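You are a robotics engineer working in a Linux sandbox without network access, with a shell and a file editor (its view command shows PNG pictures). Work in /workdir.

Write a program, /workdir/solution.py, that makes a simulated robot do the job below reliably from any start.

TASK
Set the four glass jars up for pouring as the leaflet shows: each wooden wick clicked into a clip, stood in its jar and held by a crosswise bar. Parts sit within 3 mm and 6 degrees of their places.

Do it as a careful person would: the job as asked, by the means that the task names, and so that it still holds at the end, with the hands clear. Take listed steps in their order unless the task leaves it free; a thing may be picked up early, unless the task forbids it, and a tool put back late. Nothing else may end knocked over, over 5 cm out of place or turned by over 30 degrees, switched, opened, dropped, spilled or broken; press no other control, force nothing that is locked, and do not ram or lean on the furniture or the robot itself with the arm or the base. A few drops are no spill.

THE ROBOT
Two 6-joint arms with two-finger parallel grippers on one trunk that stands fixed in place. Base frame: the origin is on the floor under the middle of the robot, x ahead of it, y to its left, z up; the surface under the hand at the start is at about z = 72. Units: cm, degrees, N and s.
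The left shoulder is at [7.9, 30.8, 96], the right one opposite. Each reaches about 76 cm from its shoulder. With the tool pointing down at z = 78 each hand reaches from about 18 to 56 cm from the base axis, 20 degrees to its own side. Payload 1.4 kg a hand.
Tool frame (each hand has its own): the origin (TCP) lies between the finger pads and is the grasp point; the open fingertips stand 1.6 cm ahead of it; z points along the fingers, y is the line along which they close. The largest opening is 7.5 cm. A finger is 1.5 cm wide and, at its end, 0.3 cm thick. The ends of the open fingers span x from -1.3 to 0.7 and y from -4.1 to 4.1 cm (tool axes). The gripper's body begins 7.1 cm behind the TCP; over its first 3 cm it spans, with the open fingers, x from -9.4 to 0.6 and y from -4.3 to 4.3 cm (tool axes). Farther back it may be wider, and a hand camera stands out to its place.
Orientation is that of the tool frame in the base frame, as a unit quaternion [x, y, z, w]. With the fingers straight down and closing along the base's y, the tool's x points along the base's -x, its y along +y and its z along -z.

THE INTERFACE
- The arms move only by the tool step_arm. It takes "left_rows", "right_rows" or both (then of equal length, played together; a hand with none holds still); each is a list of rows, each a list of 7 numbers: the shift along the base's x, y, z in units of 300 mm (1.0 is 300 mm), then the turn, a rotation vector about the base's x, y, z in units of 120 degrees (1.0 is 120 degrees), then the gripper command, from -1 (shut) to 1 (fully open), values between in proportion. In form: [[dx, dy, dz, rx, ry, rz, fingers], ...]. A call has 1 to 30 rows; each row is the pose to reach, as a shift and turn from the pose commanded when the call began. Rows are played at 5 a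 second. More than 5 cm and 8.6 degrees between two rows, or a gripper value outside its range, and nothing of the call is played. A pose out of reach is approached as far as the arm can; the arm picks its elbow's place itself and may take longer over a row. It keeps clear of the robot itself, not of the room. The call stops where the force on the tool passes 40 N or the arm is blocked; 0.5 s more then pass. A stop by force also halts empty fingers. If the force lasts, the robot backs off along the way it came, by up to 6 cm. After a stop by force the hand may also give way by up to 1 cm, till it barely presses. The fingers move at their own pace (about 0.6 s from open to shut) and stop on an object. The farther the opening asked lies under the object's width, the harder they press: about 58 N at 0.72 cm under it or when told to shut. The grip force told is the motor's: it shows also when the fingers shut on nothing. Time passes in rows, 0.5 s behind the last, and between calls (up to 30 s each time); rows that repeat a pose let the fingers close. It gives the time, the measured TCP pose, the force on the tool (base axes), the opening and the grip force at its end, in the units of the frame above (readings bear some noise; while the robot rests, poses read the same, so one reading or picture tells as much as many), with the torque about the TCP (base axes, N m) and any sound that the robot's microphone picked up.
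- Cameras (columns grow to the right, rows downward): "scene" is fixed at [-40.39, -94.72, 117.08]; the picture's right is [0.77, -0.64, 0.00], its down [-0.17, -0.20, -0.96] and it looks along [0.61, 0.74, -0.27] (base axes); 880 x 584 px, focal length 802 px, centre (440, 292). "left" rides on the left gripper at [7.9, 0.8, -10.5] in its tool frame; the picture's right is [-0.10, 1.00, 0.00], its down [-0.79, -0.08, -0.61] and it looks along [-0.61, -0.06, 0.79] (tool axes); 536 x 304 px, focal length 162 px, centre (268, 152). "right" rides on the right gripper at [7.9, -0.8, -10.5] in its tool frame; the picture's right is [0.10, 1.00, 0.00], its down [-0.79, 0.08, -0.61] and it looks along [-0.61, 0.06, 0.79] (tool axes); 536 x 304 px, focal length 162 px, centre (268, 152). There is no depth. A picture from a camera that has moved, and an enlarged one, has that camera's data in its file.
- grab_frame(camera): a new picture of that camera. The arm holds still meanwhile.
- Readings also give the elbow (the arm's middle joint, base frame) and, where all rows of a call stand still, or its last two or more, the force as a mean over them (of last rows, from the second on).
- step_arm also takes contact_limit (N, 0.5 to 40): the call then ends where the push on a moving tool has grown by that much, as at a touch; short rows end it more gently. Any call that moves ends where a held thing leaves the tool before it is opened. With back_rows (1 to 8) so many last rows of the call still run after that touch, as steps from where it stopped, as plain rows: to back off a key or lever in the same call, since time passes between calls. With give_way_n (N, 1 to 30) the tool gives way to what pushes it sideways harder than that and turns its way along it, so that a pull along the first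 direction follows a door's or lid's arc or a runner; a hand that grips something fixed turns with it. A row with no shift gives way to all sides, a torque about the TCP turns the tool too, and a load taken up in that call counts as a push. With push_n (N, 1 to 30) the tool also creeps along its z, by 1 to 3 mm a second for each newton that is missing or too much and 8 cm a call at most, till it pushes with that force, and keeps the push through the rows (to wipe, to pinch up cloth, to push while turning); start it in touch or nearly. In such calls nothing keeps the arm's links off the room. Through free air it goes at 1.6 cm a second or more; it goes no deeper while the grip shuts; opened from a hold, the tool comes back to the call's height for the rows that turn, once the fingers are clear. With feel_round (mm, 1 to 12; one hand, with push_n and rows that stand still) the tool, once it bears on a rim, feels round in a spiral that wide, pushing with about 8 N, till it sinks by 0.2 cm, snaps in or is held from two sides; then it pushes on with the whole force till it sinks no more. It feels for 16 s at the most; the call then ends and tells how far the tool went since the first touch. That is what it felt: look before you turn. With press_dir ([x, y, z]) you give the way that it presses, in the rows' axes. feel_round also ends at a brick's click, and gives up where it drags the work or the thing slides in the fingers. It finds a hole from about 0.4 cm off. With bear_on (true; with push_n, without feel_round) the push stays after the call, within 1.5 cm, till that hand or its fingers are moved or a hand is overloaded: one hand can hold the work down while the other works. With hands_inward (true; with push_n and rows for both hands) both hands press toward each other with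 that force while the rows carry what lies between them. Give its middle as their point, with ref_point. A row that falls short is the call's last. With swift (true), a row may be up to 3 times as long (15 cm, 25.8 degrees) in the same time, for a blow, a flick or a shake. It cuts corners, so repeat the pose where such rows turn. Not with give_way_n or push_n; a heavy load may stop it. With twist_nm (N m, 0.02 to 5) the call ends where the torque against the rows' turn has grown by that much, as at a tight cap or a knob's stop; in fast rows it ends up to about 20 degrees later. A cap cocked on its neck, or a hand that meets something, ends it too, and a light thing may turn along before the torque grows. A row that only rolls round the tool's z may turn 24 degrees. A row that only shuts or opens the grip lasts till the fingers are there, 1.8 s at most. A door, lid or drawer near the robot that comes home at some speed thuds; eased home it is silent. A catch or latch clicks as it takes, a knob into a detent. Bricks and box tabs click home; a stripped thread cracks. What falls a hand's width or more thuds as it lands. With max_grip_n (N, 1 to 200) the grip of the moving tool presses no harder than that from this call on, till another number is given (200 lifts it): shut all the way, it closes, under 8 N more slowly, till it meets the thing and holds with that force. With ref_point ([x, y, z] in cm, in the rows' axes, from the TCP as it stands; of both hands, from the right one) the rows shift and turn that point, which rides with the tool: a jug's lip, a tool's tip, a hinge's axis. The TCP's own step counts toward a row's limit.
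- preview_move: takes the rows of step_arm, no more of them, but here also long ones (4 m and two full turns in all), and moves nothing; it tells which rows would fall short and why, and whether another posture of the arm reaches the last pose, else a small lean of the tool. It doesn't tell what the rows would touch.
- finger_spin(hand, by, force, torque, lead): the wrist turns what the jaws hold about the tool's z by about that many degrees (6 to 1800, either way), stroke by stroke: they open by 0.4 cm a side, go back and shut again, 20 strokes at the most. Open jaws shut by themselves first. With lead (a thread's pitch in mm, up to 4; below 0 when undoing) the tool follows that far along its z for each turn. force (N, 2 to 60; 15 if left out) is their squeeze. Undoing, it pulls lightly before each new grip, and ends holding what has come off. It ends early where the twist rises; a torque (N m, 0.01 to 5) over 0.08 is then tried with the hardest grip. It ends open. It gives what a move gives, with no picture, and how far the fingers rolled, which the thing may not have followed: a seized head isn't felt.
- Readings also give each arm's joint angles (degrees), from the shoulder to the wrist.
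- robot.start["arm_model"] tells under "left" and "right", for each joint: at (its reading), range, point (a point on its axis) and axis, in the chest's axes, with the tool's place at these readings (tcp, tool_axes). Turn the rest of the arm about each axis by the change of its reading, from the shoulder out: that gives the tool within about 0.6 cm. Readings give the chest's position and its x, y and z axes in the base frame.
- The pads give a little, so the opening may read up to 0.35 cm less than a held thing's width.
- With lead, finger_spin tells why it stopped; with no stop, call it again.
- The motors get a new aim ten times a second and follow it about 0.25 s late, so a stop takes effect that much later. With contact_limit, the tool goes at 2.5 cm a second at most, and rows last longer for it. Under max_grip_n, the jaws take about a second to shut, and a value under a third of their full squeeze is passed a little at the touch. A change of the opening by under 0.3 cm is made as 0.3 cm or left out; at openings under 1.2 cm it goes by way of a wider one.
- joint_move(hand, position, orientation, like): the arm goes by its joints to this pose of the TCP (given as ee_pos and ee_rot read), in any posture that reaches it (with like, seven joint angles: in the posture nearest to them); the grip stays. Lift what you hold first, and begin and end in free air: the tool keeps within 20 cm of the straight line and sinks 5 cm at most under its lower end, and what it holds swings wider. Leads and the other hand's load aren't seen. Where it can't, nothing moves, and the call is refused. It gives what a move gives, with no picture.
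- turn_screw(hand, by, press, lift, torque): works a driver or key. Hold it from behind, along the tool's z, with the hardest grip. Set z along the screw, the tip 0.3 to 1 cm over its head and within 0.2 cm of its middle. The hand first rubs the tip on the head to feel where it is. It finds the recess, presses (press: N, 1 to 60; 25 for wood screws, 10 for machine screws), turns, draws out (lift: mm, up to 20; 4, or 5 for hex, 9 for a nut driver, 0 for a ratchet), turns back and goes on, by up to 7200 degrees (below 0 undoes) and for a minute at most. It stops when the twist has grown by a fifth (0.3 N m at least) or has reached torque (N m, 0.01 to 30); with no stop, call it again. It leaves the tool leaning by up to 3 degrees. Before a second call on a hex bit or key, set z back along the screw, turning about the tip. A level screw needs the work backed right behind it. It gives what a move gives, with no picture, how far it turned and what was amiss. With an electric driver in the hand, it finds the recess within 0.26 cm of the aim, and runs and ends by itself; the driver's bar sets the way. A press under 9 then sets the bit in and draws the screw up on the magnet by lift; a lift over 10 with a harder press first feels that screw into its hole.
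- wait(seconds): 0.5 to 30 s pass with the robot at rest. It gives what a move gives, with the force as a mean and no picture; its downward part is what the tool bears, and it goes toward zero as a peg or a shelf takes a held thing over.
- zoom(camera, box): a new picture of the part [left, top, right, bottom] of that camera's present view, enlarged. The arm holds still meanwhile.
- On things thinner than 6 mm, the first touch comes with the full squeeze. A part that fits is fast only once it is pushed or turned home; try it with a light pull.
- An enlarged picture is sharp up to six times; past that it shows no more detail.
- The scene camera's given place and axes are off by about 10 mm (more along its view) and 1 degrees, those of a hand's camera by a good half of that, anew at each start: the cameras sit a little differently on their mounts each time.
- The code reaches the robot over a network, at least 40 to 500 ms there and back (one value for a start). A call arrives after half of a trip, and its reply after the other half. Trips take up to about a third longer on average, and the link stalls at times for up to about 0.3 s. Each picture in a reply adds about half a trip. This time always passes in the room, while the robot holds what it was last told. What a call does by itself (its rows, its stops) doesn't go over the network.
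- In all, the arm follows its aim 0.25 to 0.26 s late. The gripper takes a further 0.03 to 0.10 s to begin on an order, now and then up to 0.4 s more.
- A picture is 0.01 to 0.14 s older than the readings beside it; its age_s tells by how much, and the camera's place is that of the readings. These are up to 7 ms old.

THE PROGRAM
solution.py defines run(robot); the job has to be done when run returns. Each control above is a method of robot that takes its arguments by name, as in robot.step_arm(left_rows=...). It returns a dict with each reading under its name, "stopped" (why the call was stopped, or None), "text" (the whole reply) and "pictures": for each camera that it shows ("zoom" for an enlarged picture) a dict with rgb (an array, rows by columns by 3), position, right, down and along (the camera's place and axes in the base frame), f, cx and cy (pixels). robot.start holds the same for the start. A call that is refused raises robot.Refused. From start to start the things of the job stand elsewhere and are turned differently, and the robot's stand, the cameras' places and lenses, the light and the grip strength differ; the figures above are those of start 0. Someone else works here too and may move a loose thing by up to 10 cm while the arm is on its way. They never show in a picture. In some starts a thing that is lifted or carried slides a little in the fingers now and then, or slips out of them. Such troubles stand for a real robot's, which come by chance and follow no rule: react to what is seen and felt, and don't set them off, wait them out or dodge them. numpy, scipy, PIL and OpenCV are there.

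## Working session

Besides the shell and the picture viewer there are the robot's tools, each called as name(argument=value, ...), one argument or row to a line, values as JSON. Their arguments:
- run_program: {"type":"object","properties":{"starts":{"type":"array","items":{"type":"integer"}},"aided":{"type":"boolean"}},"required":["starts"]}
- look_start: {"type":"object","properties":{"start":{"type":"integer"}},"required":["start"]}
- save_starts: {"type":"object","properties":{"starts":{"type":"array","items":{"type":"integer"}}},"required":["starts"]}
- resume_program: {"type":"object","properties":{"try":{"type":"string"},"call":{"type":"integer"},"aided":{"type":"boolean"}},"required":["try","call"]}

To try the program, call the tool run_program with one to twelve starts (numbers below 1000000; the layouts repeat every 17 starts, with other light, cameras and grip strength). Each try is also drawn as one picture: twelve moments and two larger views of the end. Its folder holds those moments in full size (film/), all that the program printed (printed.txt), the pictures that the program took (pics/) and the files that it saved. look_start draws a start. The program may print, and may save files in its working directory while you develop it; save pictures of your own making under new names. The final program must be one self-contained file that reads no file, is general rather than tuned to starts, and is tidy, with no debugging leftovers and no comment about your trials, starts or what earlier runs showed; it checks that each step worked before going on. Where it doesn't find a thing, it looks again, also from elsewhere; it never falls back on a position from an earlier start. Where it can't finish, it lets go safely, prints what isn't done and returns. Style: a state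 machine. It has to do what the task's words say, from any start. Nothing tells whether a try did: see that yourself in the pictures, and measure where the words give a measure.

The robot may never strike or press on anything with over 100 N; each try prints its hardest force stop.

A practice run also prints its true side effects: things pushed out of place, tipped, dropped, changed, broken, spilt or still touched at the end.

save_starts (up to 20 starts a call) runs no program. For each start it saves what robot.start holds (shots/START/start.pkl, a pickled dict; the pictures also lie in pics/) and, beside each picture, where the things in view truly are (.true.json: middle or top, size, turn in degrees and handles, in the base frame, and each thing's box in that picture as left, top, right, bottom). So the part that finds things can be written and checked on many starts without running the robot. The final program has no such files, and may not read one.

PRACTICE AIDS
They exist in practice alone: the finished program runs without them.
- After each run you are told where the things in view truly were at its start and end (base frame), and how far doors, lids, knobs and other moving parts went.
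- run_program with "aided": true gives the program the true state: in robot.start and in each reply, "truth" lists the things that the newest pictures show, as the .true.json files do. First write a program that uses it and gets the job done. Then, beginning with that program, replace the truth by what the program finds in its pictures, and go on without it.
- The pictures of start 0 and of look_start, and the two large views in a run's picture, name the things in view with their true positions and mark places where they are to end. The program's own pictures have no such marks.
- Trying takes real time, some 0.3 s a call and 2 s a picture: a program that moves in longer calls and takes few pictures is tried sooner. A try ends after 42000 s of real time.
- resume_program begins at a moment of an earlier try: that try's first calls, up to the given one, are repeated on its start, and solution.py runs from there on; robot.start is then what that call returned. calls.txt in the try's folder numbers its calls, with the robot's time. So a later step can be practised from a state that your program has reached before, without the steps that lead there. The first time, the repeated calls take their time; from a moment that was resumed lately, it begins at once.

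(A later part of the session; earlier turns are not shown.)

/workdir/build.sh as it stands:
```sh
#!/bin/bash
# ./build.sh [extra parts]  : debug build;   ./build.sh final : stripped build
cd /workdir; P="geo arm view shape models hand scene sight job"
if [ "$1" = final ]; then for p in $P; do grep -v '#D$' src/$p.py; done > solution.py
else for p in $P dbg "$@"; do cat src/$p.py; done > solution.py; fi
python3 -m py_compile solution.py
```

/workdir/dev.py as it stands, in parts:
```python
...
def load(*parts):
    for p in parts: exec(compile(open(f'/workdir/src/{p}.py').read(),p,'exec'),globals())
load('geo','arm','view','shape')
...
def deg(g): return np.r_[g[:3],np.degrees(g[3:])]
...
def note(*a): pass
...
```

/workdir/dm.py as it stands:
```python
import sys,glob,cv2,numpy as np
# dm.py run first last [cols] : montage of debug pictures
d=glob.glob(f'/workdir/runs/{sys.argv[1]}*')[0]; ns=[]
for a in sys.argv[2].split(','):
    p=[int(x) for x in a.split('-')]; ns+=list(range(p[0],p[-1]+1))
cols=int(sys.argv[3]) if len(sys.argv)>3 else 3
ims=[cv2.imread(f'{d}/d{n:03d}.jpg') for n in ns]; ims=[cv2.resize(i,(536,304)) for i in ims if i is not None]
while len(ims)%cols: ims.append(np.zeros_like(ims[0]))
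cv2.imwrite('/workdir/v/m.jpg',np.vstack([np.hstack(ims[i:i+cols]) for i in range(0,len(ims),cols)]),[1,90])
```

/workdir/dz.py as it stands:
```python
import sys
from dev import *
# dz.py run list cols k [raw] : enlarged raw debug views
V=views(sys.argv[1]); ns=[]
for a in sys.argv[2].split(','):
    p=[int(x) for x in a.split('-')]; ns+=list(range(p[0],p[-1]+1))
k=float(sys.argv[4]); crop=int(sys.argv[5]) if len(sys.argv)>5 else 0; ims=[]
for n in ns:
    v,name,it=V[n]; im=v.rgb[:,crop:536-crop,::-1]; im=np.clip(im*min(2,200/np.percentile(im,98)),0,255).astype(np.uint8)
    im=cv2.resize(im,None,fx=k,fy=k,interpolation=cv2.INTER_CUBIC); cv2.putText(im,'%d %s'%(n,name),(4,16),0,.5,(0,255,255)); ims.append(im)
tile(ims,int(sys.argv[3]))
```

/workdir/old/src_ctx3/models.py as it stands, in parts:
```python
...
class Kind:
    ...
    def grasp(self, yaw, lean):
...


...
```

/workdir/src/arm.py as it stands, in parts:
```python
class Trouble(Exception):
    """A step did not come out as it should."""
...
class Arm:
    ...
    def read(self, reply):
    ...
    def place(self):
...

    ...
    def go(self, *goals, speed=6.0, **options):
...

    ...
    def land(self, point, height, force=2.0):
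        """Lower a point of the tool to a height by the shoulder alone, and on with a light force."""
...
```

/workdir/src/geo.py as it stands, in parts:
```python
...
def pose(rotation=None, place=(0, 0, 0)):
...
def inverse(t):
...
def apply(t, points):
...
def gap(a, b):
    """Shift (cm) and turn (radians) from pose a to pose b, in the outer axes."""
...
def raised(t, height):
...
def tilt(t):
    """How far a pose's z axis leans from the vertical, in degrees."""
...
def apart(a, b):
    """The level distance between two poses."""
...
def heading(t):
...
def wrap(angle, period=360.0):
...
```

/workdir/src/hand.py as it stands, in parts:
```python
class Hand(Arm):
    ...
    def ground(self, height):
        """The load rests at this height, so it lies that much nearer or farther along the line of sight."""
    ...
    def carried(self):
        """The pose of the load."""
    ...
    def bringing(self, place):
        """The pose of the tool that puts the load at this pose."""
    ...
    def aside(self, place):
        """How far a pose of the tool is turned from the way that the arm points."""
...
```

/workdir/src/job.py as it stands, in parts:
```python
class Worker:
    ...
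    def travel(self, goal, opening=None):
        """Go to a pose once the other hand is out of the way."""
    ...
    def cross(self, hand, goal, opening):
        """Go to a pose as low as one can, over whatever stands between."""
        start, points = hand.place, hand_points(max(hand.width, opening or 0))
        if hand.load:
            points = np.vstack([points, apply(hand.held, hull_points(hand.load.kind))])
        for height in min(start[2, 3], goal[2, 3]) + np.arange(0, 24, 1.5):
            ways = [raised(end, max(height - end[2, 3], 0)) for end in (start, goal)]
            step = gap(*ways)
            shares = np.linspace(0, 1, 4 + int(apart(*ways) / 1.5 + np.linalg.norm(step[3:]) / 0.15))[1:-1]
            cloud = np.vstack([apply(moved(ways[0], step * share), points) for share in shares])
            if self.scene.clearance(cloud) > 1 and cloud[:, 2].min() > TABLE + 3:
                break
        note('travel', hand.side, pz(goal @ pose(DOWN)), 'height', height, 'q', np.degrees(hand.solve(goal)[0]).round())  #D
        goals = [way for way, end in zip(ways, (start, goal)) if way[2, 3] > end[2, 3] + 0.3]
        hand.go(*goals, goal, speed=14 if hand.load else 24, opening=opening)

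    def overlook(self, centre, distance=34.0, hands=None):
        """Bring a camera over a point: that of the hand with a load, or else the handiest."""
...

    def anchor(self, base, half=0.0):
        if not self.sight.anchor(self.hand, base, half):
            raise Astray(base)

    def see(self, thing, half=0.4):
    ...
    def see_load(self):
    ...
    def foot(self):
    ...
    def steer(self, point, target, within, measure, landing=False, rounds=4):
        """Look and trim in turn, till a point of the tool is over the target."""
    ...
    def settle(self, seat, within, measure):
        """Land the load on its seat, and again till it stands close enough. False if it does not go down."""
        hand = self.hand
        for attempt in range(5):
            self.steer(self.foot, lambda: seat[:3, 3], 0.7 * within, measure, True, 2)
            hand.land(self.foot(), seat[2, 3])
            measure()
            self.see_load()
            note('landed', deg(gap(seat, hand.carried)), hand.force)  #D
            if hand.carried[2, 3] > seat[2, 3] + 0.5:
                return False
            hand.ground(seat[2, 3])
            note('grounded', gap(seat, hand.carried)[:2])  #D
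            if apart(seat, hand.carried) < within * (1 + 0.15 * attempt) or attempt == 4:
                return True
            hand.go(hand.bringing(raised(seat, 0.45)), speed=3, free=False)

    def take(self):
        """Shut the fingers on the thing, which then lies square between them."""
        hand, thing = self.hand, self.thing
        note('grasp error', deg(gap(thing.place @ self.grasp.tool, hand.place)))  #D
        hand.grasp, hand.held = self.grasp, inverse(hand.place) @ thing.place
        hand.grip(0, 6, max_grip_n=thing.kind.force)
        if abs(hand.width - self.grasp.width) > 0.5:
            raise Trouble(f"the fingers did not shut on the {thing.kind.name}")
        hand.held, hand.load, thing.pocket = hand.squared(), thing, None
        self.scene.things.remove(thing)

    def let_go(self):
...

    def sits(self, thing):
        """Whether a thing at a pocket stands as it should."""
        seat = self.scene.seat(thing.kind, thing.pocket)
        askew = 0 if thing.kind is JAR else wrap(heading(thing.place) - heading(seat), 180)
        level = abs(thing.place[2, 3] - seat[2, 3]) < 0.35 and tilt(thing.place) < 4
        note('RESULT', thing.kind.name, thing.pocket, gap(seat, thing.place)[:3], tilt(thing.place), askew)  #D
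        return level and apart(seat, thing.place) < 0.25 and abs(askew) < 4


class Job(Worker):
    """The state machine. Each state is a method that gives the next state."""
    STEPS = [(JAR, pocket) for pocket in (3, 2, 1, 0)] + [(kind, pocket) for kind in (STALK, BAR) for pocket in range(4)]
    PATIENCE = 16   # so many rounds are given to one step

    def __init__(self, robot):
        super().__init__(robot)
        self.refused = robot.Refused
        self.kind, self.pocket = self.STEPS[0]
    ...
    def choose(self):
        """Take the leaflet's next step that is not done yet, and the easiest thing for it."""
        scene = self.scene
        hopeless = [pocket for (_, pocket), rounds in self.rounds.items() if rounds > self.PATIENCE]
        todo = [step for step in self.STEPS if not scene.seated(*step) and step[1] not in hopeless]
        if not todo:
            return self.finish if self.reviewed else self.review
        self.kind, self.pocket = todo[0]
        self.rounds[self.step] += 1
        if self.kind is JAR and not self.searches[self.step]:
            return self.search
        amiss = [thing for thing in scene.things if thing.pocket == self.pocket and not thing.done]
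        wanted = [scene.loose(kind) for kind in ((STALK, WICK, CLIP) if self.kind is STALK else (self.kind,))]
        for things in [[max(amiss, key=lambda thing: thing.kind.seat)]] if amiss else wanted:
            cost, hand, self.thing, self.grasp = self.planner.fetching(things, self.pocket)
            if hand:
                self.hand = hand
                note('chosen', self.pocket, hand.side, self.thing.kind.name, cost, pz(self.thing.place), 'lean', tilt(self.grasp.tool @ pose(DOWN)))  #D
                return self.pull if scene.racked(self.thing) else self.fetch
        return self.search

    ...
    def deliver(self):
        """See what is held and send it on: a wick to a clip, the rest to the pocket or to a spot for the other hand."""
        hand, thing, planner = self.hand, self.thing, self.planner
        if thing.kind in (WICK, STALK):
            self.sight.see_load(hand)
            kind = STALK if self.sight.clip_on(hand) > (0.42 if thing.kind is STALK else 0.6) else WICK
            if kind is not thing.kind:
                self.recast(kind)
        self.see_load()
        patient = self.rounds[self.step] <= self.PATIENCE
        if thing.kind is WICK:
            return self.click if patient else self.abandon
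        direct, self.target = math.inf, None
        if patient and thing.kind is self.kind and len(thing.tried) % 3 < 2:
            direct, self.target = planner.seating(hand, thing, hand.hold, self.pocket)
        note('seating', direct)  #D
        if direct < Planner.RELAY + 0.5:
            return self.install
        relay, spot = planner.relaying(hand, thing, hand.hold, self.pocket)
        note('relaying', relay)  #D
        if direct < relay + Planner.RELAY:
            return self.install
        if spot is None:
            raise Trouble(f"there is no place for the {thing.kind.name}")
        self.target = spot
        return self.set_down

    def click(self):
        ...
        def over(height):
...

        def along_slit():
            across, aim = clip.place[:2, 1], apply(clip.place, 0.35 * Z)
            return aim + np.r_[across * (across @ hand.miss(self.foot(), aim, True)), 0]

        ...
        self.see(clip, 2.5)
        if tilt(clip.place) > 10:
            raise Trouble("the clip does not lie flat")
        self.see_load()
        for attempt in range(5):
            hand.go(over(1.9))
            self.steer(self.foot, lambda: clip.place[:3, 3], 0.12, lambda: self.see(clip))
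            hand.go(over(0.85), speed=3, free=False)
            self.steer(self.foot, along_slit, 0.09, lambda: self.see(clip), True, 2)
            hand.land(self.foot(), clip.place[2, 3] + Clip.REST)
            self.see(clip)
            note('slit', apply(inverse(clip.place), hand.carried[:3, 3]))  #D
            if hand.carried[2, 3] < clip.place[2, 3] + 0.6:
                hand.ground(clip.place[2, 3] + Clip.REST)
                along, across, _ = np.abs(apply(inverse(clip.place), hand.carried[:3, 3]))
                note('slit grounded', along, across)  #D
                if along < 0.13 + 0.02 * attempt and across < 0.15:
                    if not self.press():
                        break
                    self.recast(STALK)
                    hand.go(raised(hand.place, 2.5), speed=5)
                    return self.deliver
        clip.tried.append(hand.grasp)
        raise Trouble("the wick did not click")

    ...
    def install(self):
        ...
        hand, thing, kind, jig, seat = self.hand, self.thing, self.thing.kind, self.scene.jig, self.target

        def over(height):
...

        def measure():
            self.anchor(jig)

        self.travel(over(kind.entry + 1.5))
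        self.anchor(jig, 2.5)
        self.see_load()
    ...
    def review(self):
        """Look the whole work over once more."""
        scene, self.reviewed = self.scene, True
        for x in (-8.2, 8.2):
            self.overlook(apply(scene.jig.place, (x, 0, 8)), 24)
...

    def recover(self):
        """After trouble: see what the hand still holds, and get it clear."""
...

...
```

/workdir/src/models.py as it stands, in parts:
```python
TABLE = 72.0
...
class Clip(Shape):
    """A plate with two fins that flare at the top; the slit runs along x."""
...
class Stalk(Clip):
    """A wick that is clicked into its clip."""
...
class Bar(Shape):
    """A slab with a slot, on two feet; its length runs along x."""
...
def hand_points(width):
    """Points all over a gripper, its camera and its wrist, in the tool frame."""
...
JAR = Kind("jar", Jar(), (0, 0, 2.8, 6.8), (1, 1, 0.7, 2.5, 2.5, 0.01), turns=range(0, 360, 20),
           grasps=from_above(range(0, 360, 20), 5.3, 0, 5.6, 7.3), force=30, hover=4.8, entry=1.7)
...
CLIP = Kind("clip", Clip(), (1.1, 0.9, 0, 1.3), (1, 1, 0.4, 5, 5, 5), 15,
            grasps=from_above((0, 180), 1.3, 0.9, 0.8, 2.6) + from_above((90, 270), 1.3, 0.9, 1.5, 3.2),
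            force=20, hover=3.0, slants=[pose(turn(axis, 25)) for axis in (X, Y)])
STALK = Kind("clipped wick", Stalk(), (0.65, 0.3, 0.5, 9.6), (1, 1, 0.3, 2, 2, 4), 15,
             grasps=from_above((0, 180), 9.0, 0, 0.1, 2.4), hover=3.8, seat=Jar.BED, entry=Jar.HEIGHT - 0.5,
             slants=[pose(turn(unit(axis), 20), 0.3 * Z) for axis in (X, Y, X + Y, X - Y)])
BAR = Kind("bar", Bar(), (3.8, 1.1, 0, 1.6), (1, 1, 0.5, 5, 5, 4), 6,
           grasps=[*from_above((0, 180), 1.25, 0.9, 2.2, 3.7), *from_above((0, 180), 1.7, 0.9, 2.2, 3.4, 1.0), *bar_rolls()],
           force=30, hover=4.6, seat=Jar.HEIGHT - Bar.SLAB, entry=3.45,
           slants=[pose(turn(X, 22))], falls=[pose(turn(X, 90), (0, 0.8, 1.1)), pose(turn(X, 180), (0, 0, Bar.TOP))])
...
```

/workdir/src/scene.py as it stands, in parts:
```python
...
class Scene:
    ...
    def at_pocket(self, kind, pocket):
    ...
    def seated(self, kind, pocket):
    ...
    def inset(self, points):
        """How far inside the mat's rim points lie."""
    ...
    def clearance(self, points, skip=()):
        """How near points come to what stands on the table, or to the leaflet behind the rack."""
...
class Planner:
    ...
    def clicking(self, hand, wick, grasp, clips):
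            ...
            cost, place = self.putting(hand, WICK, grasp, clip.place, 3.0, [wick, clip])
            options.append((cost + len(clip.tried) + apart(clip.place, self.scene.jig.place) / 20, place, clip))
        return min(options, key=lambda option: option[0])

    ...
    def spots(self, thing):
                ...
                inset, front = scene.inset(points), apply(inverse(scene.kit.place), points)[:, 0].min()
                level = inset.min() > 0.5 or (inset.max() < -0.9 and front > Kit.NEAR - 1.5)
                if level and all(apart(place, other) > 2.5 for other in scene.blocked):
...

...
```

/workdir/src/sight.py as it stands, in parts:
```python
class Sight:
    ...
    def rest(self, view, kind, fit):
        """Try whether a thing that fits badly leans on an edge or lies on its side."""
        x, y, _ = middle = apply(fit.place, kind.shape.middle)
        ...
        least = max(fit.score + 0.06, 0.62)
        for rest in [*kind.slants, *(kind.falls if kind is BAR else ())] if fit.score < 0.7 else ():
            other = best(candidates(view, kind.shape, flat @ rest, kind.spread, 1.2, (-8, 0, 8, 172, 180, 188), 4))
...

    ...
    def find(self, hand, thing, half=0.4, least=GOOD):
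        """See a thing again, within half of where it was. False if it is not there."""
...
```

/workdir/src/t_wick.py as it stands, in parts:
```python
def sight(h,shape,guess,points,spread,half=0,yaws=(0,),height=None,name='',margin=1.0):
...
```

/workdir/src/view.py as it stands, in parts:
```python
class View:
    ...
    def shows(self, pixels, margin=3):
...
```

```bash
cd /workdir && sed -n "850,885p;1150,1185p" runs/023_start10/dbg.txt | cut -c1-170 | grep -v "flatten\|miss"; grep "scan" runs/023_start10/dbg.txt | head -8; python3 dm.py 023_start10 9,10,275,276,283,284,369,370,377 3
```

```text
[274 c561] find clip 0.69 165 [ 0.01  0.43  0.   -0.05 -0.01  0.18] at [ 34.99 -16.3   72.8    0.07   0.04  88.32]
[274 c561] steer 0.39 [-0.01 -0.39]
[274 c562]   trim [-0.01 -0.39] [ 0.62 -0.31] [ 0.5  -0.01 -0.04 -0.06 -0.01  0.  ] -1.16
[274 c563]   trim [-0.08 -0.11] [ 0.13 -0.21] [ 0.08  0.03 -0.04 -0.08  0.   -0.02] -1.22
[275 c564] find clip 0.64 164 [-0.1   0.33  0.   -0.05  0.1   0.37] at [ 34.89 -15.97  72.8    0.02   0.14  88.7 ]
[275 c564] steer 0.36 [-0.01 -0.36]
[276 c566] find clip 0.23 171 [-0.31 -0.1   0.   -0.   -0.08  0.24] at [ 34.58 -16.08  72.8    0.02   0.06  88.93]
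[276 c566] TROUBLE a clip is not where it was
[276 c566] == recover 891.3
[277 c569] load wick 0.74 95 [ 0.01 -0.11 -0.03 -0.34 -0.07 -0.15] in hand [-0.07  0.02 -0.01  0.05  0.25 -0.06] width 0.03
[277 c569] == resume 896.3
[277 c569] == search 896.3
[277 c569] travel right [ 34.23 -14.53  96.07   0.     0.     0.  ] height 85.86 q [25. 24. 81. 76. 89. 23.]
[278 c571] anchor right mat 0.65 257 [-0.38  0.03 -0.19  0.56 -0.84 -0.12] fix [-1.39 -0.38  0.25 -0.81  0.74  1.46]
[283 c576] survey centre [ 34.89 -15.97  72.  ]
[283 c576] scan bar 0.71 [ 38.09 -22.07  72.8    0.05  -0.07  -1.28]
[283 c576] scan bar 0.65 [ 37.95 -27.42  72.8   -0.01  -0.06  -1.33]
[283 c576] scan bar 0.65 [ 32.31 -13.06  71.58   0.34  -2.89  61.38]
[284 c576] scan clip 0.65 [ 33.85 -16.08  73.6    3.18   0.07  89.32]
[285 c576] == resume 901.8
[285 c576] == deliver 901.8
[286 c577] load wick 0.65 96 [-0.03 -0.   -0.    0.11  0.07  0.09] in hand [-0.04  0.02 -0.   -0.06  0.32 -0.15] width 0.03
[287 c578] clip on wick 0.2 [ 0.14 -0.09 -0.36 -0.29  0.01  0.18]
[368 c748] RESULT clipped wick 1 [-0.11 -0.01  0.37] 1.19 0.19
[368 c748] == choose 1194.7
[368 c748] chosen 2 right bar 3.37 [ 36.84 -37.8   72.31  22.32   5.68  13.81] lean 28.0
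[368 c748] == fetch 1194.7
[368 c748] travel left [28.  32.4 98.   0.   0.   0. ] height 85.6 q [ -6.   0. 104.  75.  89.  -8.]
[368 c749] travel right [ 36.68 -38.87  79.2   26.12 -21.11   1.77] height 79.2 q [-29.  29. 118.  27.  54. -36.]
[369 c751] anchor right mat 0.62 217 [-1.24 -0.35 -0.04  0.53 -0.63 -0.42] fix [-0.88 -0.03  0.03 -0.85  1.13  1.51]
[370 c752] find bar 0.46 123 [ 0.8   0.27 -0.87  0.23 -0.45 -1.26] at [ 37.64 -37.53  71.44  22.64   4.78  12.55]
[370 c752] TROUBLE a bar is not where it was
[370 c752] == recover 1203.5
[370 c755] == resume 1211.3
[370 c755] == search 1211.3
[370 c755] travel right [ 36.25 -36.67  96.07   0.     0.     0.  ] height 87.1 q [-10.  24.  80.  77.  90. -12.]
[371 c757] anchor right mat 0.64 264 [0.14 0.06 0.14 0.34 0.43 0.33] fix [-2.12 -0.39 -0.01 -1.47  0.4   2.11]
[376 c762] survey centre [ 36.92 -38.11  72.  ]
[376 c762] scan bar 0.74 [ 37.06 -38.51  72.    -0.03   0.03  12.64]
[378 c762] == resume 1214.5
[378 c762] == choose 1214.5
[378 c762] chosen 2 right bar 4.7 [ 37.06 -38.51  72.    -0.03   0.03  12.64] lean 20.0
[378 c762] == fetch 1214.5
[378 c762] travel right [ 36.76 -38.57  78.7    4.26 -19.09  12.65] height 78.7 q [-15.  23. 125.  15.  81. -28.]
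[379 c764] anchor right mat 0.64 216 [-0.02  0.04 -0.09 -0.35 -0.03 -0.2 ] fix [-1.98 -0.32  0.14 -0.98  0.14  1.78]
[9 c18] scan bar 0.77 [ 36.84 -37.8   72.31  22.32   5.68  13.81]
[9 c18] scan bar 0.73 [ 38.11 -22.02  72.8    0.02   0.04  -1.39]
[9 c18] scan bar 0.69 [ 32.29 -13.11  72.02  -2.53  -1.86  61.12]
[9 c18] scan bar 0.67 [ 38.08 -27.41  72.58  -1.13  -2.62 178.34]
[10 c18] scan clip 0.65 [ 48.16 -28.57  73.69   0.62  -0.2  144.82]
[10 c18] scan clip 0.65 [  47.01  -36.66   72.69   20.99   -2.57 -101.07]
[10 c18] scan clip 0.63 [ 46.53 -16.83  72.8    0.09  -0.02  -1.  ]
[10 c18] scan clip 0.6 [ 46.04 -22.28  73.6    1.6    1.14  -0.75]
```

View /workdir/v/m.jpg

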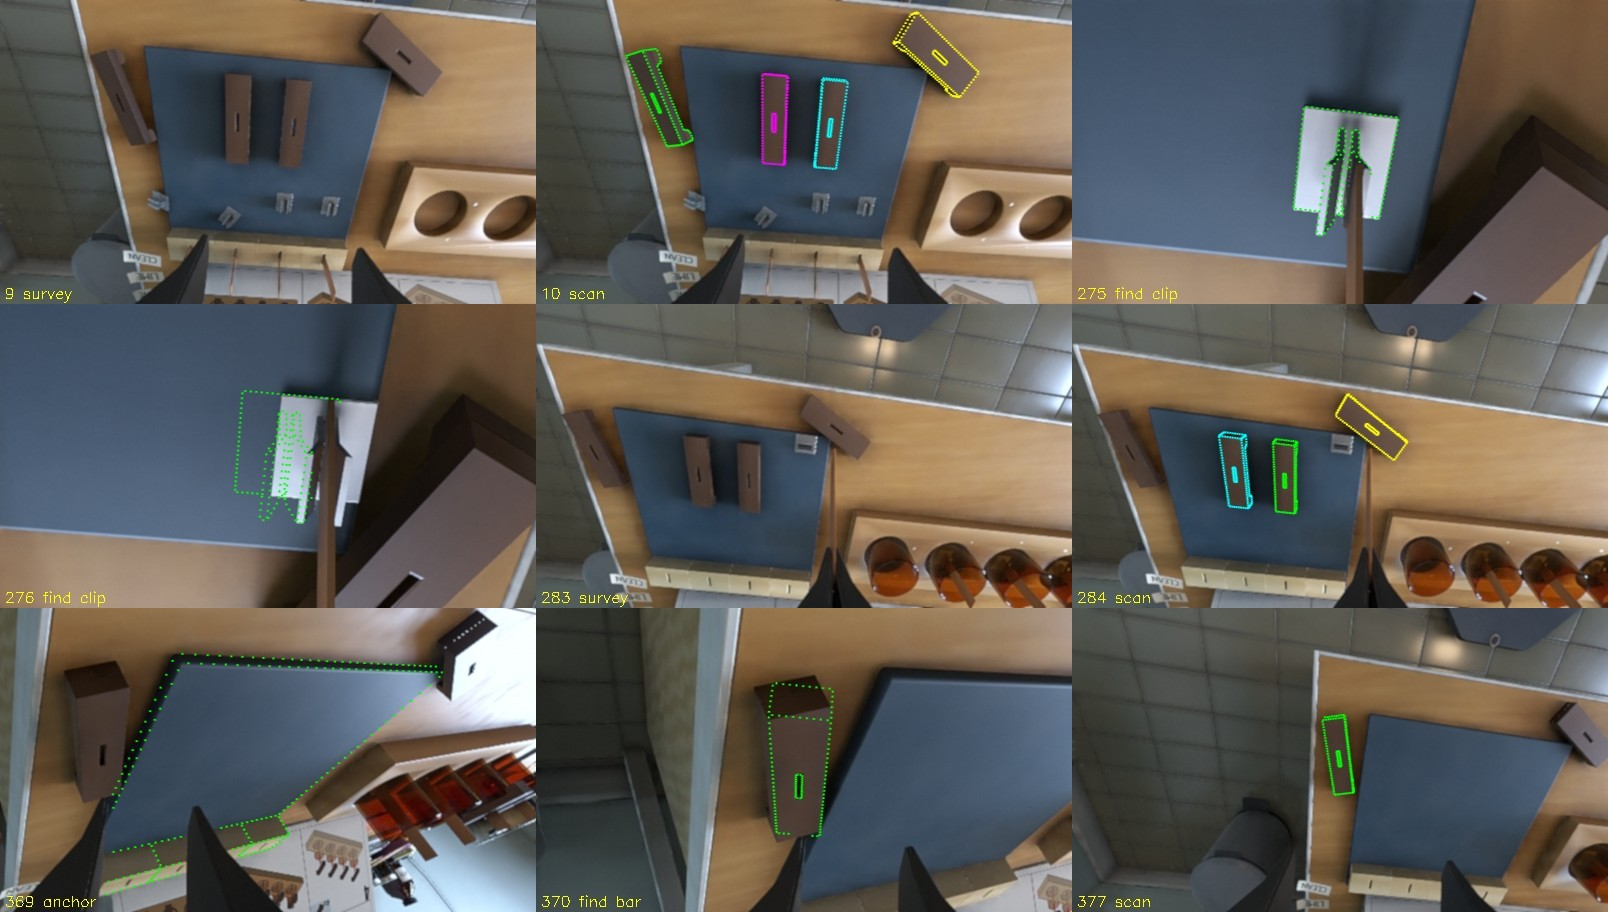

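```bash
cd /workdir && sed -n "815,852p" runs/023_start10/dbg.txt | cut -c1-150 | grep -v "flatten"; echo; sed -n "262,330p" runs/023_start7/dbg.txt | cut -c1-150 | grep -v "flatten\|trim\|find"; grep -h "pressed" runs/023*/dbg.txt | cut -c1-60
```

```text
[266 c541] steer 0.17 [0.15 0.07]
[266 c542]   trim [0.15 0.07] [-0.    0.29] [-0.11 -0.02  0.    0.21 -0.09 -0.11] -0.85
[267 c543] find clip 0.68 172 [ 0.04 -0.02 -0.   -0.08 -0.04  0.08] at [ 35.46 -16.57  72.8    0.06   0.13  88.55]
[267 c543] steer 0.04 [0.03 0.02]
[267 c544]   miss [ 0.06  0.1   0.18 -0.22 -0.05 -0.08] [ 0.  1.  1. -1.  0.  0.] [-0.07  0.03 -0.12] [-2.9 -1.2 -0.4]
[268 c545] find clip 0.77 147 [-0.09  0.07 -0.01  1.22  0.09 -0.21] at [ 35.37 -16.5   72.79   1.28   0.22  88.34]
[268 c545] steer 0.17 [-0.   -0.17]
[268 c546]   trim [-0.   -0.17] [ 0.27 -0.13] [ 0.52 -0.03 -0.01 -0.32 -0.01  0.09] -0.76
[268 c547]   trim [0.03 0.18] [-0.26  0.19] [-0.15 -0.    0.01  0.11 -0.    0.  ] -0.72
[268 c548]   trim [0.   0.08] [-0.12  0.  ] [-0.09  0.   -0.   -0.    0.   -0.03] -0.72
[269 c549] find clip 0.74 157 [ 0.05  0.    0.    0.1  -0.04  0.19] at [ 35.42 -16.49  72.79   1.38   0.19  88.53]
[269 c549] steer 0.03 [0.   0.03]
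[270 c551] find clip 0.73 137 [-0.35 -0.17  0.01 -1.21 -0.05  0.16] at [ 35.07 -16.66  72.8    0.17   0.14  88.68]
[270 c551] slit [0.14 0.03 0.21]
[270 c551] slit grounded 0.15 0.03
[270 c552]   miss [-0.05 -0.51 -0.04  0.4   0.04 -0.03] [-1. -1.  0.  1.  1.  0.] [-0.01 -0.05  0.28] [-2.  -1.3 -0.6]
[271 c553] find clip 0.68 177 [-0.14 -0.08  0.   -0.05  0.04 -0.13] at [ 34.92 -16.74  72.8    0.12   0.17  88.56]
[271 c553] steer 0.16 [0.16 0.04]
[271 c554]   trim [0.16 0.04] [0.   0.27] [-0.04  0.01 -0.06  0.75 -0.03  0.03] -0.93
[271 c555]   trim [-0.21 -0.11] [ 0.   -0.41] [-0.08 -0.02  0.02 -0.3  -0.01 -0.04] -0.98
[272 c556] find clip 0.7 173 [ 0.04 -0.02  0.    1.1   0.17 -0.19] at [ 34.96 -16.76  72.8    1.22   0.35  88.36]
[272 c556] steer 0.1 [-0.07 -0.07]
[272 c557]   miss [ 0.01 -0.36 -0.46  1.34 -0.07  0.25] [ 1.  1.  1. -1.  0.  1.] [-0.2  -0.04  0.35] [2.5 0.9 3.5]
[273 c558] find clip 0.69 165 [ 0.02  0.03 -0.   -1.1  -0.3  -0.22] at [ 34.97 -16.73  72.8    0.11   0.05  88.15]
[273 c558] steer 0.37 [-0.01 -0.37]
[273 c559]   trim [-0.01 -0.37] [ 0.59 -0.29] [ 0.44 -0.02 -0.   -0.19  0.08 -0.  ] -1.03
[273 c560]   trim [ 0.01 -0.13] [ 0.21 -0.09] [ 0.28 -0.01 -0.02 -0.09  0.01 -0.01] -1.03
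[274 c561] find clip 0.69 165 [ 0.01  0.43  0.   -0.05 -0.01  0.18] at [ 34.99 -16.3   72.8    0.07   0.04  88.32]
[274 c561] steer 0.39 [-0.01 -0.39]
[274 c562]   trim [-0.01 -0.39] [ 0.62 -0.31] [ 0.5  -0.01 -0.04 -0.06 -0.01  0.  ] -1.16

[94 c183]   miss [ 0.11 -0.43  0.25  0.18 -0.01  0.05] [-1.  1.  1. -1. -1.  1.] [-0.14  0.06  0.23] [-0.9 -0.1  0.4]
[95 c184] anchor right mat 0.69 164 [-0.08 -0.01  0.03  0.1  -0.19  0.09] fix [-0.18 -0.97 -0.59  3.95  0.23 -1.31]
[96 c185] anchor right mat 0.69 164 [-0.01 -0.    0.01  0.02  0.01  0.01] fix [-0.26 -0.98 -0.56  3.72  0.18 -1.38]
[96 c185] steer 0.21 [-0.2   0.07]
[97 c189] anchor right mat 0.71 163 [-0.02  0.11 -0.03 -0.05  0.02  0.06] fix [-0.27 -0.98 -0.55  3.72  0.15 -1.39]
[97 c189] steer 0.11 [-0.02  0.11]
[97 c189] grasp error [-0.07  0.08  0.29  0.23 -0.46  0.1 ]
[97 c191]   miss [ 0.05  0.81  0.09 -0.11  0.01 -0.  ] [ 0. -1. -1.  1.  0.  0.] [-0.14 -0.01 -0.75] [-1.   0.3 -2.2]
[98 c192] anchor right mat 0.72 160 [ 0.02 -0.08 -0.09  0.    0.18 -0.11] fix [-0.29 -0.87 -0.58  3.74  0.16 -1.46]
[98 c192] == deliver 234.4
[99 c193] load wick 0.64 101 [ 0.02 -0.01  0.   -0.21 -0.06  0.13] in hand [ 0.08 -0.01  0.27  0.15  0.39 -0.19] width 0.03
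[100 c194] clip on wick 0.29 [ 0.01 -0.02  0.22  0.35  0.27 -0.15]
[101 c195] load wick 0.68 101 [-0.01 -0.   -0.01  0.    0.03  0.03] in hand [ 0.1  -0.01  0.28  0.14  0.41 -0.22] width 0.03
[101 c195] == click 234.4
[101 c195] travel right [ 47.94 -11.21  85.49  -0.68 -19.97  -2.6 ] height 85.49 q [26. 35. 87. 36. 99. 28.]
[101 c196]   miss [-0.04  0.64 -0.46  0.38 -0.02 -0.28] [ 1. -1.  1. -1.  1.  1.] [-0.   -0.05 -0.3 ] [5.2 2.4 0.9]
[102 c197] anchor right mat 0.71 175 [ 0.05  0.11 -0.02 -0.22 -0.26 -0.02] fix [-0.27 -0.95 -0.67  3.92  0.13 -1.33]
[104 c199] load wick 0.64 101 [ 0.    0.02  0.    0.12 -0.02 -0.2 ] in hand [0.09 0.01 0.28 0.1  0.4  0.01] width 0.03
[104 c200]   miss [ 0.09  0.09 -0.09  0.36  0.08 -0.  ] [-1.  1.  1. -1. -1. -1.] [-0.13 -0.   -0.06] [1.5 0.6 0.9]
[105 c201] steer 0.16 [-0.16  0.03]
[106 c203] steer 0.11 [-0.1   0.04]
[106 c204]   miss [-0.08  0.06 -0.26  0.07 -0.3  -0.02] [-1.  1.  1. -1. -1.  1.] [0.09 0.07 0.08] [ 1.   1.4 -0.3]
[107 c205] steer 0.18 [-0.18  0.01]
[108 c207] steer 0.04 [-0.04  0.  ]
[109 c209] slit [-0.13 -0.03  0.08]
[109 c209] slit grounded 0.22 0.03
[109 c210]   miss [-0.03  0.03  0.2  -0.29 -0.3  -0.01] [ 1. -1. -1.  1.  1.  1.] [-0.03  0.05 -0.1 ] [ 2.3  0.6 -0.4]
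[110 c211] steer 0.09 [0.01 0.09]
[110 c212]   miss [-0.03 -0.23  0.34 -0.22 -0.04  0.08] [ 1.  1.  1. -1.  1.  1.] [-0.04 -0.03  0.03] [-1.4 -1.4 -1.2]
[111 c213] steer 0.22 [-0.22  0.01]
[112 c216] steer 0.13 [-0.13  0.  ]
[113 c221] steer 0.06 [ 0.06 -0.  ]
[114 c223] slit [ 0.15 -0.02  0.08]
[114 c223] slit grounded 0.06 0.03
[114 c229] pressed 28 False [-0.6  0.8 28.8] [ 0.09  1.59  0.39 -0.5  -0.24 -0.11]
[114 c231] TROUBLE the wick did not click
[108 c201] pressed 16 True [-2.  -1.8 20.1] [ 0.01  0.29  0.
[152 c291] pressed 12 True [-3.1 -1.  15.5] [-0.09  0.32 -0.
[199 c395] pressed 12 True [ 0.1  1.6 13.3] [ 0.02  0.23  0.
[239 c491] pressed 16 True [-1.9 -1.3 18.7] [ 0.04  0.3   0.
[103 c188] pressed 12 True [ 3.2  1.  14.8] [ 0.05  0.29  0.
[151 c287] pressed 16 True [-3.3 -0.9 20. ] [-0.1   0.46 -0.
[196 c378] pressed 16 True [-3.4 -0.9 17.7] [-0.07  0.41  0.
[230 c449] pressed 8 True [-1.2  0.5 10. ] [ 0.02  0.16  0.2
[111 c209] pressed 12 True [-1.7 -0.7 14.6] [-0.03  0.36  0.
[175 c350] pressed 16 True [-0.3  0.5 19.5] [-0.03  0.34  0.
[217 c437] pressed 16 True [-3.8 -0.3 18.2] [ 0.13  0.5   0.
[297 c602] pressed 12 True [-1.8  0.5 13.6] [ 0.12  0.35  0.
[114 c229] pressed 28 False [-0.6  0.8 28.8] [ 0.09  1.59  0
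[162 c331] pressed 16 True [-2.1 -0.3 20.5] [ 0.02  0.63  0.
[204 c418] pressed 12 True [-2.2  0.4 14.6] [ 0.02  0.53  0.
[245 c497] pressed 12 True [-1.8 -0.8 13.8] [ 0.01  0.49  0.
```

```bash
cd /workdir && grep -h "REPLY" runs/023_start7/dbg.txt | cut -c1-250 | head -20; sed -n "330,345p" runs/023_start7/dbg.txt | cut -c1-150; grep -h "slit \[" runs/023*/dbg.txt | cut -c1-60 | tr '\n' ' '; sed -n 205,233p runs/023_start7/calls.txt | tr '\n' ';'; python3 dz.py 023_start7 109,113,114,117,161,162 3 1.2 60
```

```text
[114 c233] REPLY step_arm None ['heard: snap'] ["right joints allow a turn about the tool's z of", 'heard']
[162 c331] REPLY step_arm None ['heard: snap'] ["right joints allow a turn about the tool's z of", 'heard']
[204 c418] REPLY step_arm None ['heard: snap'] ["right joints allow a turn about the tool's z of", 'heard']
[245 c497] REPLY step_arm None ['heard: snap'] ["right joints allow a turn about the tool's z of", 'heard']
[114 c231] TROUBLE the wick did not click
[114 c231] == recover 275.6
[114 c233] REPLY step_arm None ['heard: snap'] ["right joints allow a turn about the tool's z of", 'heard']
[114 c233]   miss [-0.03  0.22  0.33 -0.36  0.   -0.11] [ 0. -1. -1.  1.  0.  0.] [-0.05 -0.06 -0.3 ] [-0.8 -1.8 -1.3]
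[115 c234] load wick 0.68 98 [ 0.03  0.01  0.01  0.1  -0.09  0.03] in hand [ 0.15  0.   -0.01 -0.    0.32  0.02] width 0.03
[115 c234] == resume 279.3
[115 c234] == deliver 279.3
[116 c235] load wick 0.67 98 [ 0.01  0.    0.01 -0.   -0.04 -0.02] in hand [ 0.14  0.   -0.02  0.    0.27  0.04] width 0.03
[117 c236] clip on wick 0.74 [ 0.19 -0.   -0.17  0.17 -1.68 -0.21]
[118 c237] load clipped wick 0.74 249 [ 0.08 -0.01  0.05 -0.03 -0.44 -0.01] in hand [ 0.04  0.   -0.04  0.02 -0.17  0.05] width 0.03
[118 c237] seating inf
[118 c237] relaying 0.32
[118 c237] == set_down 279.3
[118 c237] travel right [ 34.87  -1.32  83.48  16.51 -10.26  58.12] height 84.98 q [ 45.  26. 105.  25.  85. -11.]
[118 c238]   miss [ 0.09  0.05  0.1   0.08 -0.09 -0.25] [ 1.  1.  1. -1. -1. -1.] [-0.12 -0.02 -0.08] [-0.4 -0.8 -0.3]
[119 c239] anchor right mat 0.76 89 [ 0.93 -0.04 -0.2  -0.7  -0.36 -0.2 ] fix [-0.21 -0.85 -0.69  3.78  0.43 -1.42]
[103 c188] slit [ 0.18 -0.02  0.35] [108 c198] slit [ 0.01 -0.01  0.19] [152 c289] slit [-0.   -0.02  0.14] [199 c393] slit [ 0.03 -0.    0.14] [239 c488] slit [0.06 0.01 0.07] [103 c186] slit [ 0.11 -0.02  0.14] [151 c284] slit [ 0.04 -0.01  0.1 ] [196 c375] slit [ 0.11 -0.02  0.14] [230 c448] slit [0.08 0.01 0.18] [106 c196] slit [-0.17 -0.02 -0.04] [111 c207] slit [-0.03 -0.03  0.37] [159 c307] slit [-0.25 -0.02 -0.04] [164 c318] slit [ 0.3  -0.03  0.38] [169 c328] slit [-0.26 -0.02  0.01] [175 c347] slit [-0.03 -0.03  0.4 ] [217 c434] slit [0.06 0.01 0.17] [265 c539] slit [0.1  0.03 0.27] [270 c551] slit [0.14 0.03 0.21] [297 c600] slit [0.   0.02 0.07] [109 c209] slit [-0.13 -0.03  0.08] [114 c223] slit [ 0.15 -0.02  0.08] [162 c328] slit [ 0.04 -0.02  0.15] [204 c416] slit [ 0.07 -0.01  0.1 ] [245 c495] slit [ 0.03 -0.    0.18] 205 244.3 s zoom;206 246.2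 s step_arm;207 246.3 s zoom;208 248.7 s step_arm;209 248.8 s zoom;210 250.6 s step_arm;211 250.7 s zoom;212 252.6 s step_arm;213 252.7 s zoom;214 254.4 s step_arm;215 256.1 s step_arm;216 256.2 s zoom;217 258.0 s step_arm;218 259.6 s step_arm;219 261.2 s step_arm;220 262.8 s step_arm;221 262.9 s zoom;222 265.5 s step_arm;223 265.6 s zoom;224 267.0 s step_arm;225 268.2 s step_arm;226 269.5 s step_arm;227 270.7 s step_arm;228 271.9 s step_arm;229 273.2 s step_arm;230 274.6 s step_arm;231 275.6 s step_arm;232 276.6 s step_arm;233 279.3 s step_arm;
```

View /workdir/v/m.jpg

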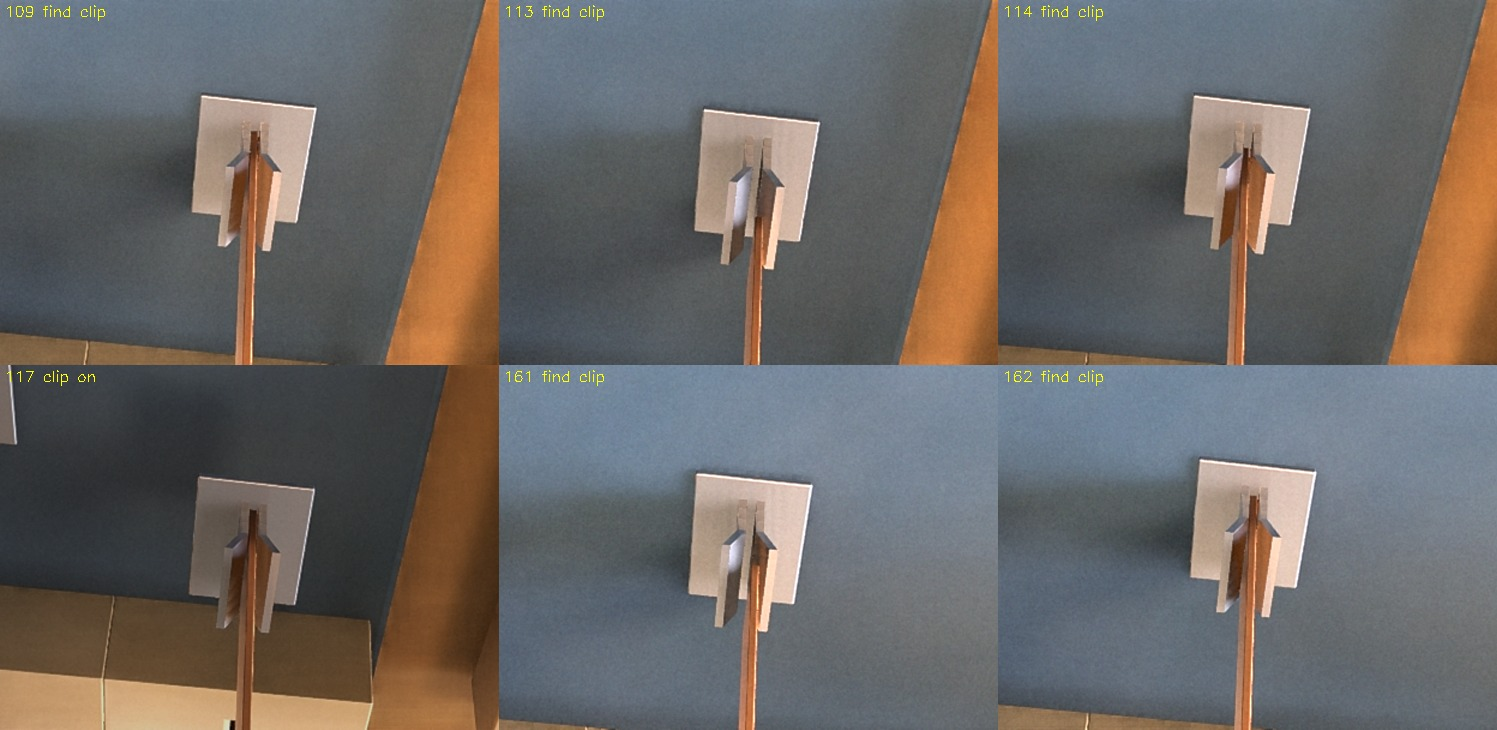

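```bash
cd /workdir && cat > ed.py <<'E'
def sub(path, old, new, count=1):
    path='/workdir/src/'+path+'.py'
    s=open(path).read()
    assert old in s, (path, old)
    open(path,'w').write(s.replace(old,new,count))
E
python3 - <<'E'
from ed import sub
sub('job','''        """Go to a pose as low as one can, over whatever stands between."""
        start, points = hand.place, hand_points(max(hand.width, opening or 0))
''','''        """Go to a pose over whatever stands between, with room for the arm to sag on its way."""
        start, points = hand.place, hand_points(max(hand.width, opening or 0))
        sag = 0.4 if hand.load and hand.load.kind is JAR else 1.4
''')
sub('job','''            if self.scene.clearance(cloud) > 1 and cloud[:, 2].min() > TABLE + 3:''',
'''            if self.scene.clearance(np.vstack([cloud, cloud - sag * Z])) > 1 and cloud[:, 2].min() > TABLE + 3:''')
sub('job','''    def anchor(self, base, half=0.0):''','''    def step_aside(self, place):
        """Go beside a pose over the jig, from where a wick's face shows."""
        along = self.scene.jig.place[:3, 0]
        self.travel(pose(None, 5.5 * along * np.sign(along @ (self.hand.shoulder - place[:3, 3])) + 1.5 * Z) @ place)
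        self.anchor(self.scene.jig, 2.5)

    def anchor(self, base, half=0.0):''')
sub('job','''    def take(self):''','''    def plug(self, seat, lip, measure):
        """Lower the load onto a seat that guides it from the height of its lip on. False if it does not go down."""
        hand = self.hand
        self.steer(self.foot, lambda: apply(seat, (lip - 0.1) * Z), 0.07, measure, True)
        hand.land(self.foot(), seat[2, 3] + lip - 0.4, 1.0)
        note('entered', deg(gap(seat, hand.carried)))  #D
        hand.go(hand.bringing(raised(seat, -0.25)), speed=2.5, free=False)
        measure()
        self.see_load()
        note('seated', deg(gap(seat, hand.carried)), hand.force)  #D
        return hand.carried[2, 3] < seat[2, 3] + 0.4

    def take(self):''')
s=open('src/job.py').read()
a=s.index("        self.travel(over(kind.entry + 1.5))\n"); b=s.index("    def recover(self):")
s=s[:a]+'''        if kind is BAR:
            stalk = self.scene.at_pocket(STALK, self.pocket)
            self.step_aside(over(kind.entry + 1.5))
            if not self.check(stalk):
                raise Trouble("the wick does not stand ready for its bar")
        self.travel(over(kind.entry + 1.5))
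        self.anchor(jig, 2.5)
        self.see_load()
        hand.go(over(kind.entry + 0.6))
        if kind is JAR:
            down = self.plug(seat, kind.entry, measure)
        elif kind is STALK:
            self.steer(self.foot, lambda: seat[:3, 3], 0.4, measure)
            hand.go(over(0.6))
            down = self.settle(seat, 0.11, measure)
        else:
            self.steer(self.foot, lambda: apply(stalk.place, Stalk.HEIGHT * Z), 0.13, measure)
            hand.go(over(1.0), speed=3, free=False)
            down = self.plug(seat, Bar.SLAB, measure)
        if not down:
            raise Trouble(f"the {kind.name} does not go down to its place")
        thing.pocket = self.pocket
        self.let_go()
        return self.inspect

    def inspect(self):
        """See that the thing sits at its place, and that a bar holds its wick."""
        thing, scene = self.thing, self.scene
        if thing.kind is JAR:
            self.anchor(scene.jig)
        else:
            self.step_aside(self.hand.place)
        if not self.check(thing):
            raise Trouble(f"the {thing.kind.name} does not sit right")
        if thing.kind is BAR and not self.check(scene.at_pocket(STALK, self.pocket)):
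            thing.done = False
            raise Trouble("the bar does not hold its wick")
        return self.choose

    def review(self):
        """Look the whole work over once more; what is amiss from two sides is done again."""
        scene, self.reviewed = self.scene, True
        doubts = [thing for thing in scene.things if thing.done and thing.kind is not JAR]
        for x in (-8.2, 8.2):
            self.overlook(apply(scene.jig.place, (x, 0, 8)), 24)
            self.anchor(scene.jig, 3)
            doubts = [thing for thing in doubts if not self.check(thing)]
            if not doubts:
                break
        for thing in scene.things:
            if thing.kind is BAR and not scene.seated(STALK, thing.pocket):
                thing.done = False
        self.reviewed = not doubts
        return self.choose

'''+s[b:]
a=s.index("    def sits(self, thing):"); b=s.index("class Job(")
s=s[:a]+'''    def check(self, thing):
        """See whether a thing at a pocket stands as it should, and note that."""
        seat = self.scene.seat(thing.kind, thing.pocket)
        seen = self.sight.find(self.hand, thing, 0.6, 0.46)
        askew = 0 if thing.kind is JAR else wrap(heading(thing.place) - heading(seat), 180)
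        level = abs(thing.place[2, 3] - seat[2, 3]) < 0.45 and tilt(thing.place) < 4
        thing.done = seen and level and apart(seat, thing.place) < 0.24 and abs(askew) < 4
        note('RESULT', thing.kind.name, thing.pocket, gap(seat, thing.place)[:3], tilt(thing.place), askew, thing.done)  #D
        return thing.done


'''+s[b:]
open('src/job.py','w').write(s)
sub('job','''        scene, self.reviewed = self.scene, True
''','''        scene = self.scene
''')
sub('job','''        if patient and thing.kind is self.kind and len(thing.tried) % 3 < 2:''','''        ready = thing.kind is self.kind and (thing.kind is not BAR or self.scene.seated(STALK, self.pocket))
        if patient and ready and len(thing.tried) % 3 < 2:''')
sub('job','''            self.steer(self.foot, along_slit, 0.09, lambda: self.see(clip), True, 2)
            hand.land(self.foot(), clip.place[2, 3] + Clip.REST)
            self.see(clip)
            note('slit', apply(inverse(clip.place), hand.carried[:3, 3]))  #D
            if hand.carried[2, 3] < clip.place[2, 3] + 0.6:
                hand.ground(clip.place[2, 3] + Clip.REST)
                along, across, _ = np.abs(apply(inverse(clip.place), hand.carried[:3, 3]))
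                note('slit grounded', along, across)  #D
                if along < 0.13 + 0.02 * attempt and across < 0.15:''','''            self.see(clip, 1.0)
            note('funnel', offset())  #D
            if abs(offset()[1]) > 0.2:
                continue
            self.steer(self.foot, along_slit, 0.09, lambda: self.see(clip, 1.0), True, 1)
            hand.land(self.foot(), clip.place[2, 3] + Clip.REST)
            self.see(clip, 1.0)
            along, across, height = offset()
            note('slit', offset())  #D
            if height < 0.6:
                hand.ground(clip.place[2, 3] + Clip.REST)
                note('slit grounded', offset())  #D
                if abs(0.3 * along + 0.7 * offset()[0]) < 0.11 + 0.015 * attempt and abs(across) < 0.15:''')
sub('job','''        def along_slit():''','''        def offset():
            return apply(inverse(clip.place), hand.carried[:3, 3])

        def along_slit():''')
sub('job','''        for attempt in range(5):
            hand.go(over(1.9))''','''        for attempt in range(6):
            hand.go(over(1.9))''')
sub('sight','''        for rest in [*kind.slants, *(kind.falls if kind is BAR else ())] if fit.score < 0.7 else ():''',
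'''        rests = [np.eye(4)] * (tilt(fit.place) > 4) + [*kind.slants, *(kind.falls if kind is BAR else ())]
        for rest in rests if fit.score < 0.7 else ():''')
sub('sight','"""Try whether a thing that fits badly leans on an edge or lies on its side."""','"""Try whether a thing that fits badly lies in another way: flat, leaning or on its side."""')
sub('scene','''            options.append((cost + len(clip.tried) + apart(clip.place, self.scene.jig.place) / 20, place, clip))''',
'''            cost += len(clip.tried) + hand.aside(place @ grasp.tool) / 120 + apart(place, self.scene.jig.place) / 20
            options.append((cost, place, clip))''')
sub('scene','level = inset.min() > 0.5 or','level = inset.min() > (1.8 if thing.kind is CLIP else 0.5) or')
sub('scene',"(inset.max() < -0.9 and front","(inset.max() < -0.9 and thing.kind is not CLIP and front")
E
grep -n "amiss" src/job.py; ./build.sh; python3 plan_test.py 10
```

```text
246:        amiss = [thing for thing in scene.things if thing.pocket == self.pocket and not thing.done]
248:        for things in [[max(amiss, key=lambda thing: thing.kind.seat)]] if amiss else wanted:
474:        """Look the whole work over once more; what is amiss from two sides is done again."""
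10 9s Lj28:0.2>0.0 Lj20:0.1>0.0 Lj20:0.0>0.0 Lj20:0.0>0.0 
     Rw20:0.0c1.4~0.3(-19,22,30) Lc20:0.0>0.0 Rw20:0.0c1.6~0.3(-19,22,30) Lc20:0.0>0.0 Rw28:0.2c2.2>0.4 TIDY4.3/1.6 Rw20:0.0c1.5>0.0 
     Lb20:1.1>0.0 Rb12:0.2~0.4(-19,28,-90) Lb20:0.0>0.0 Rb29:0.0>1.3 Rb12:0.3>0.2
```

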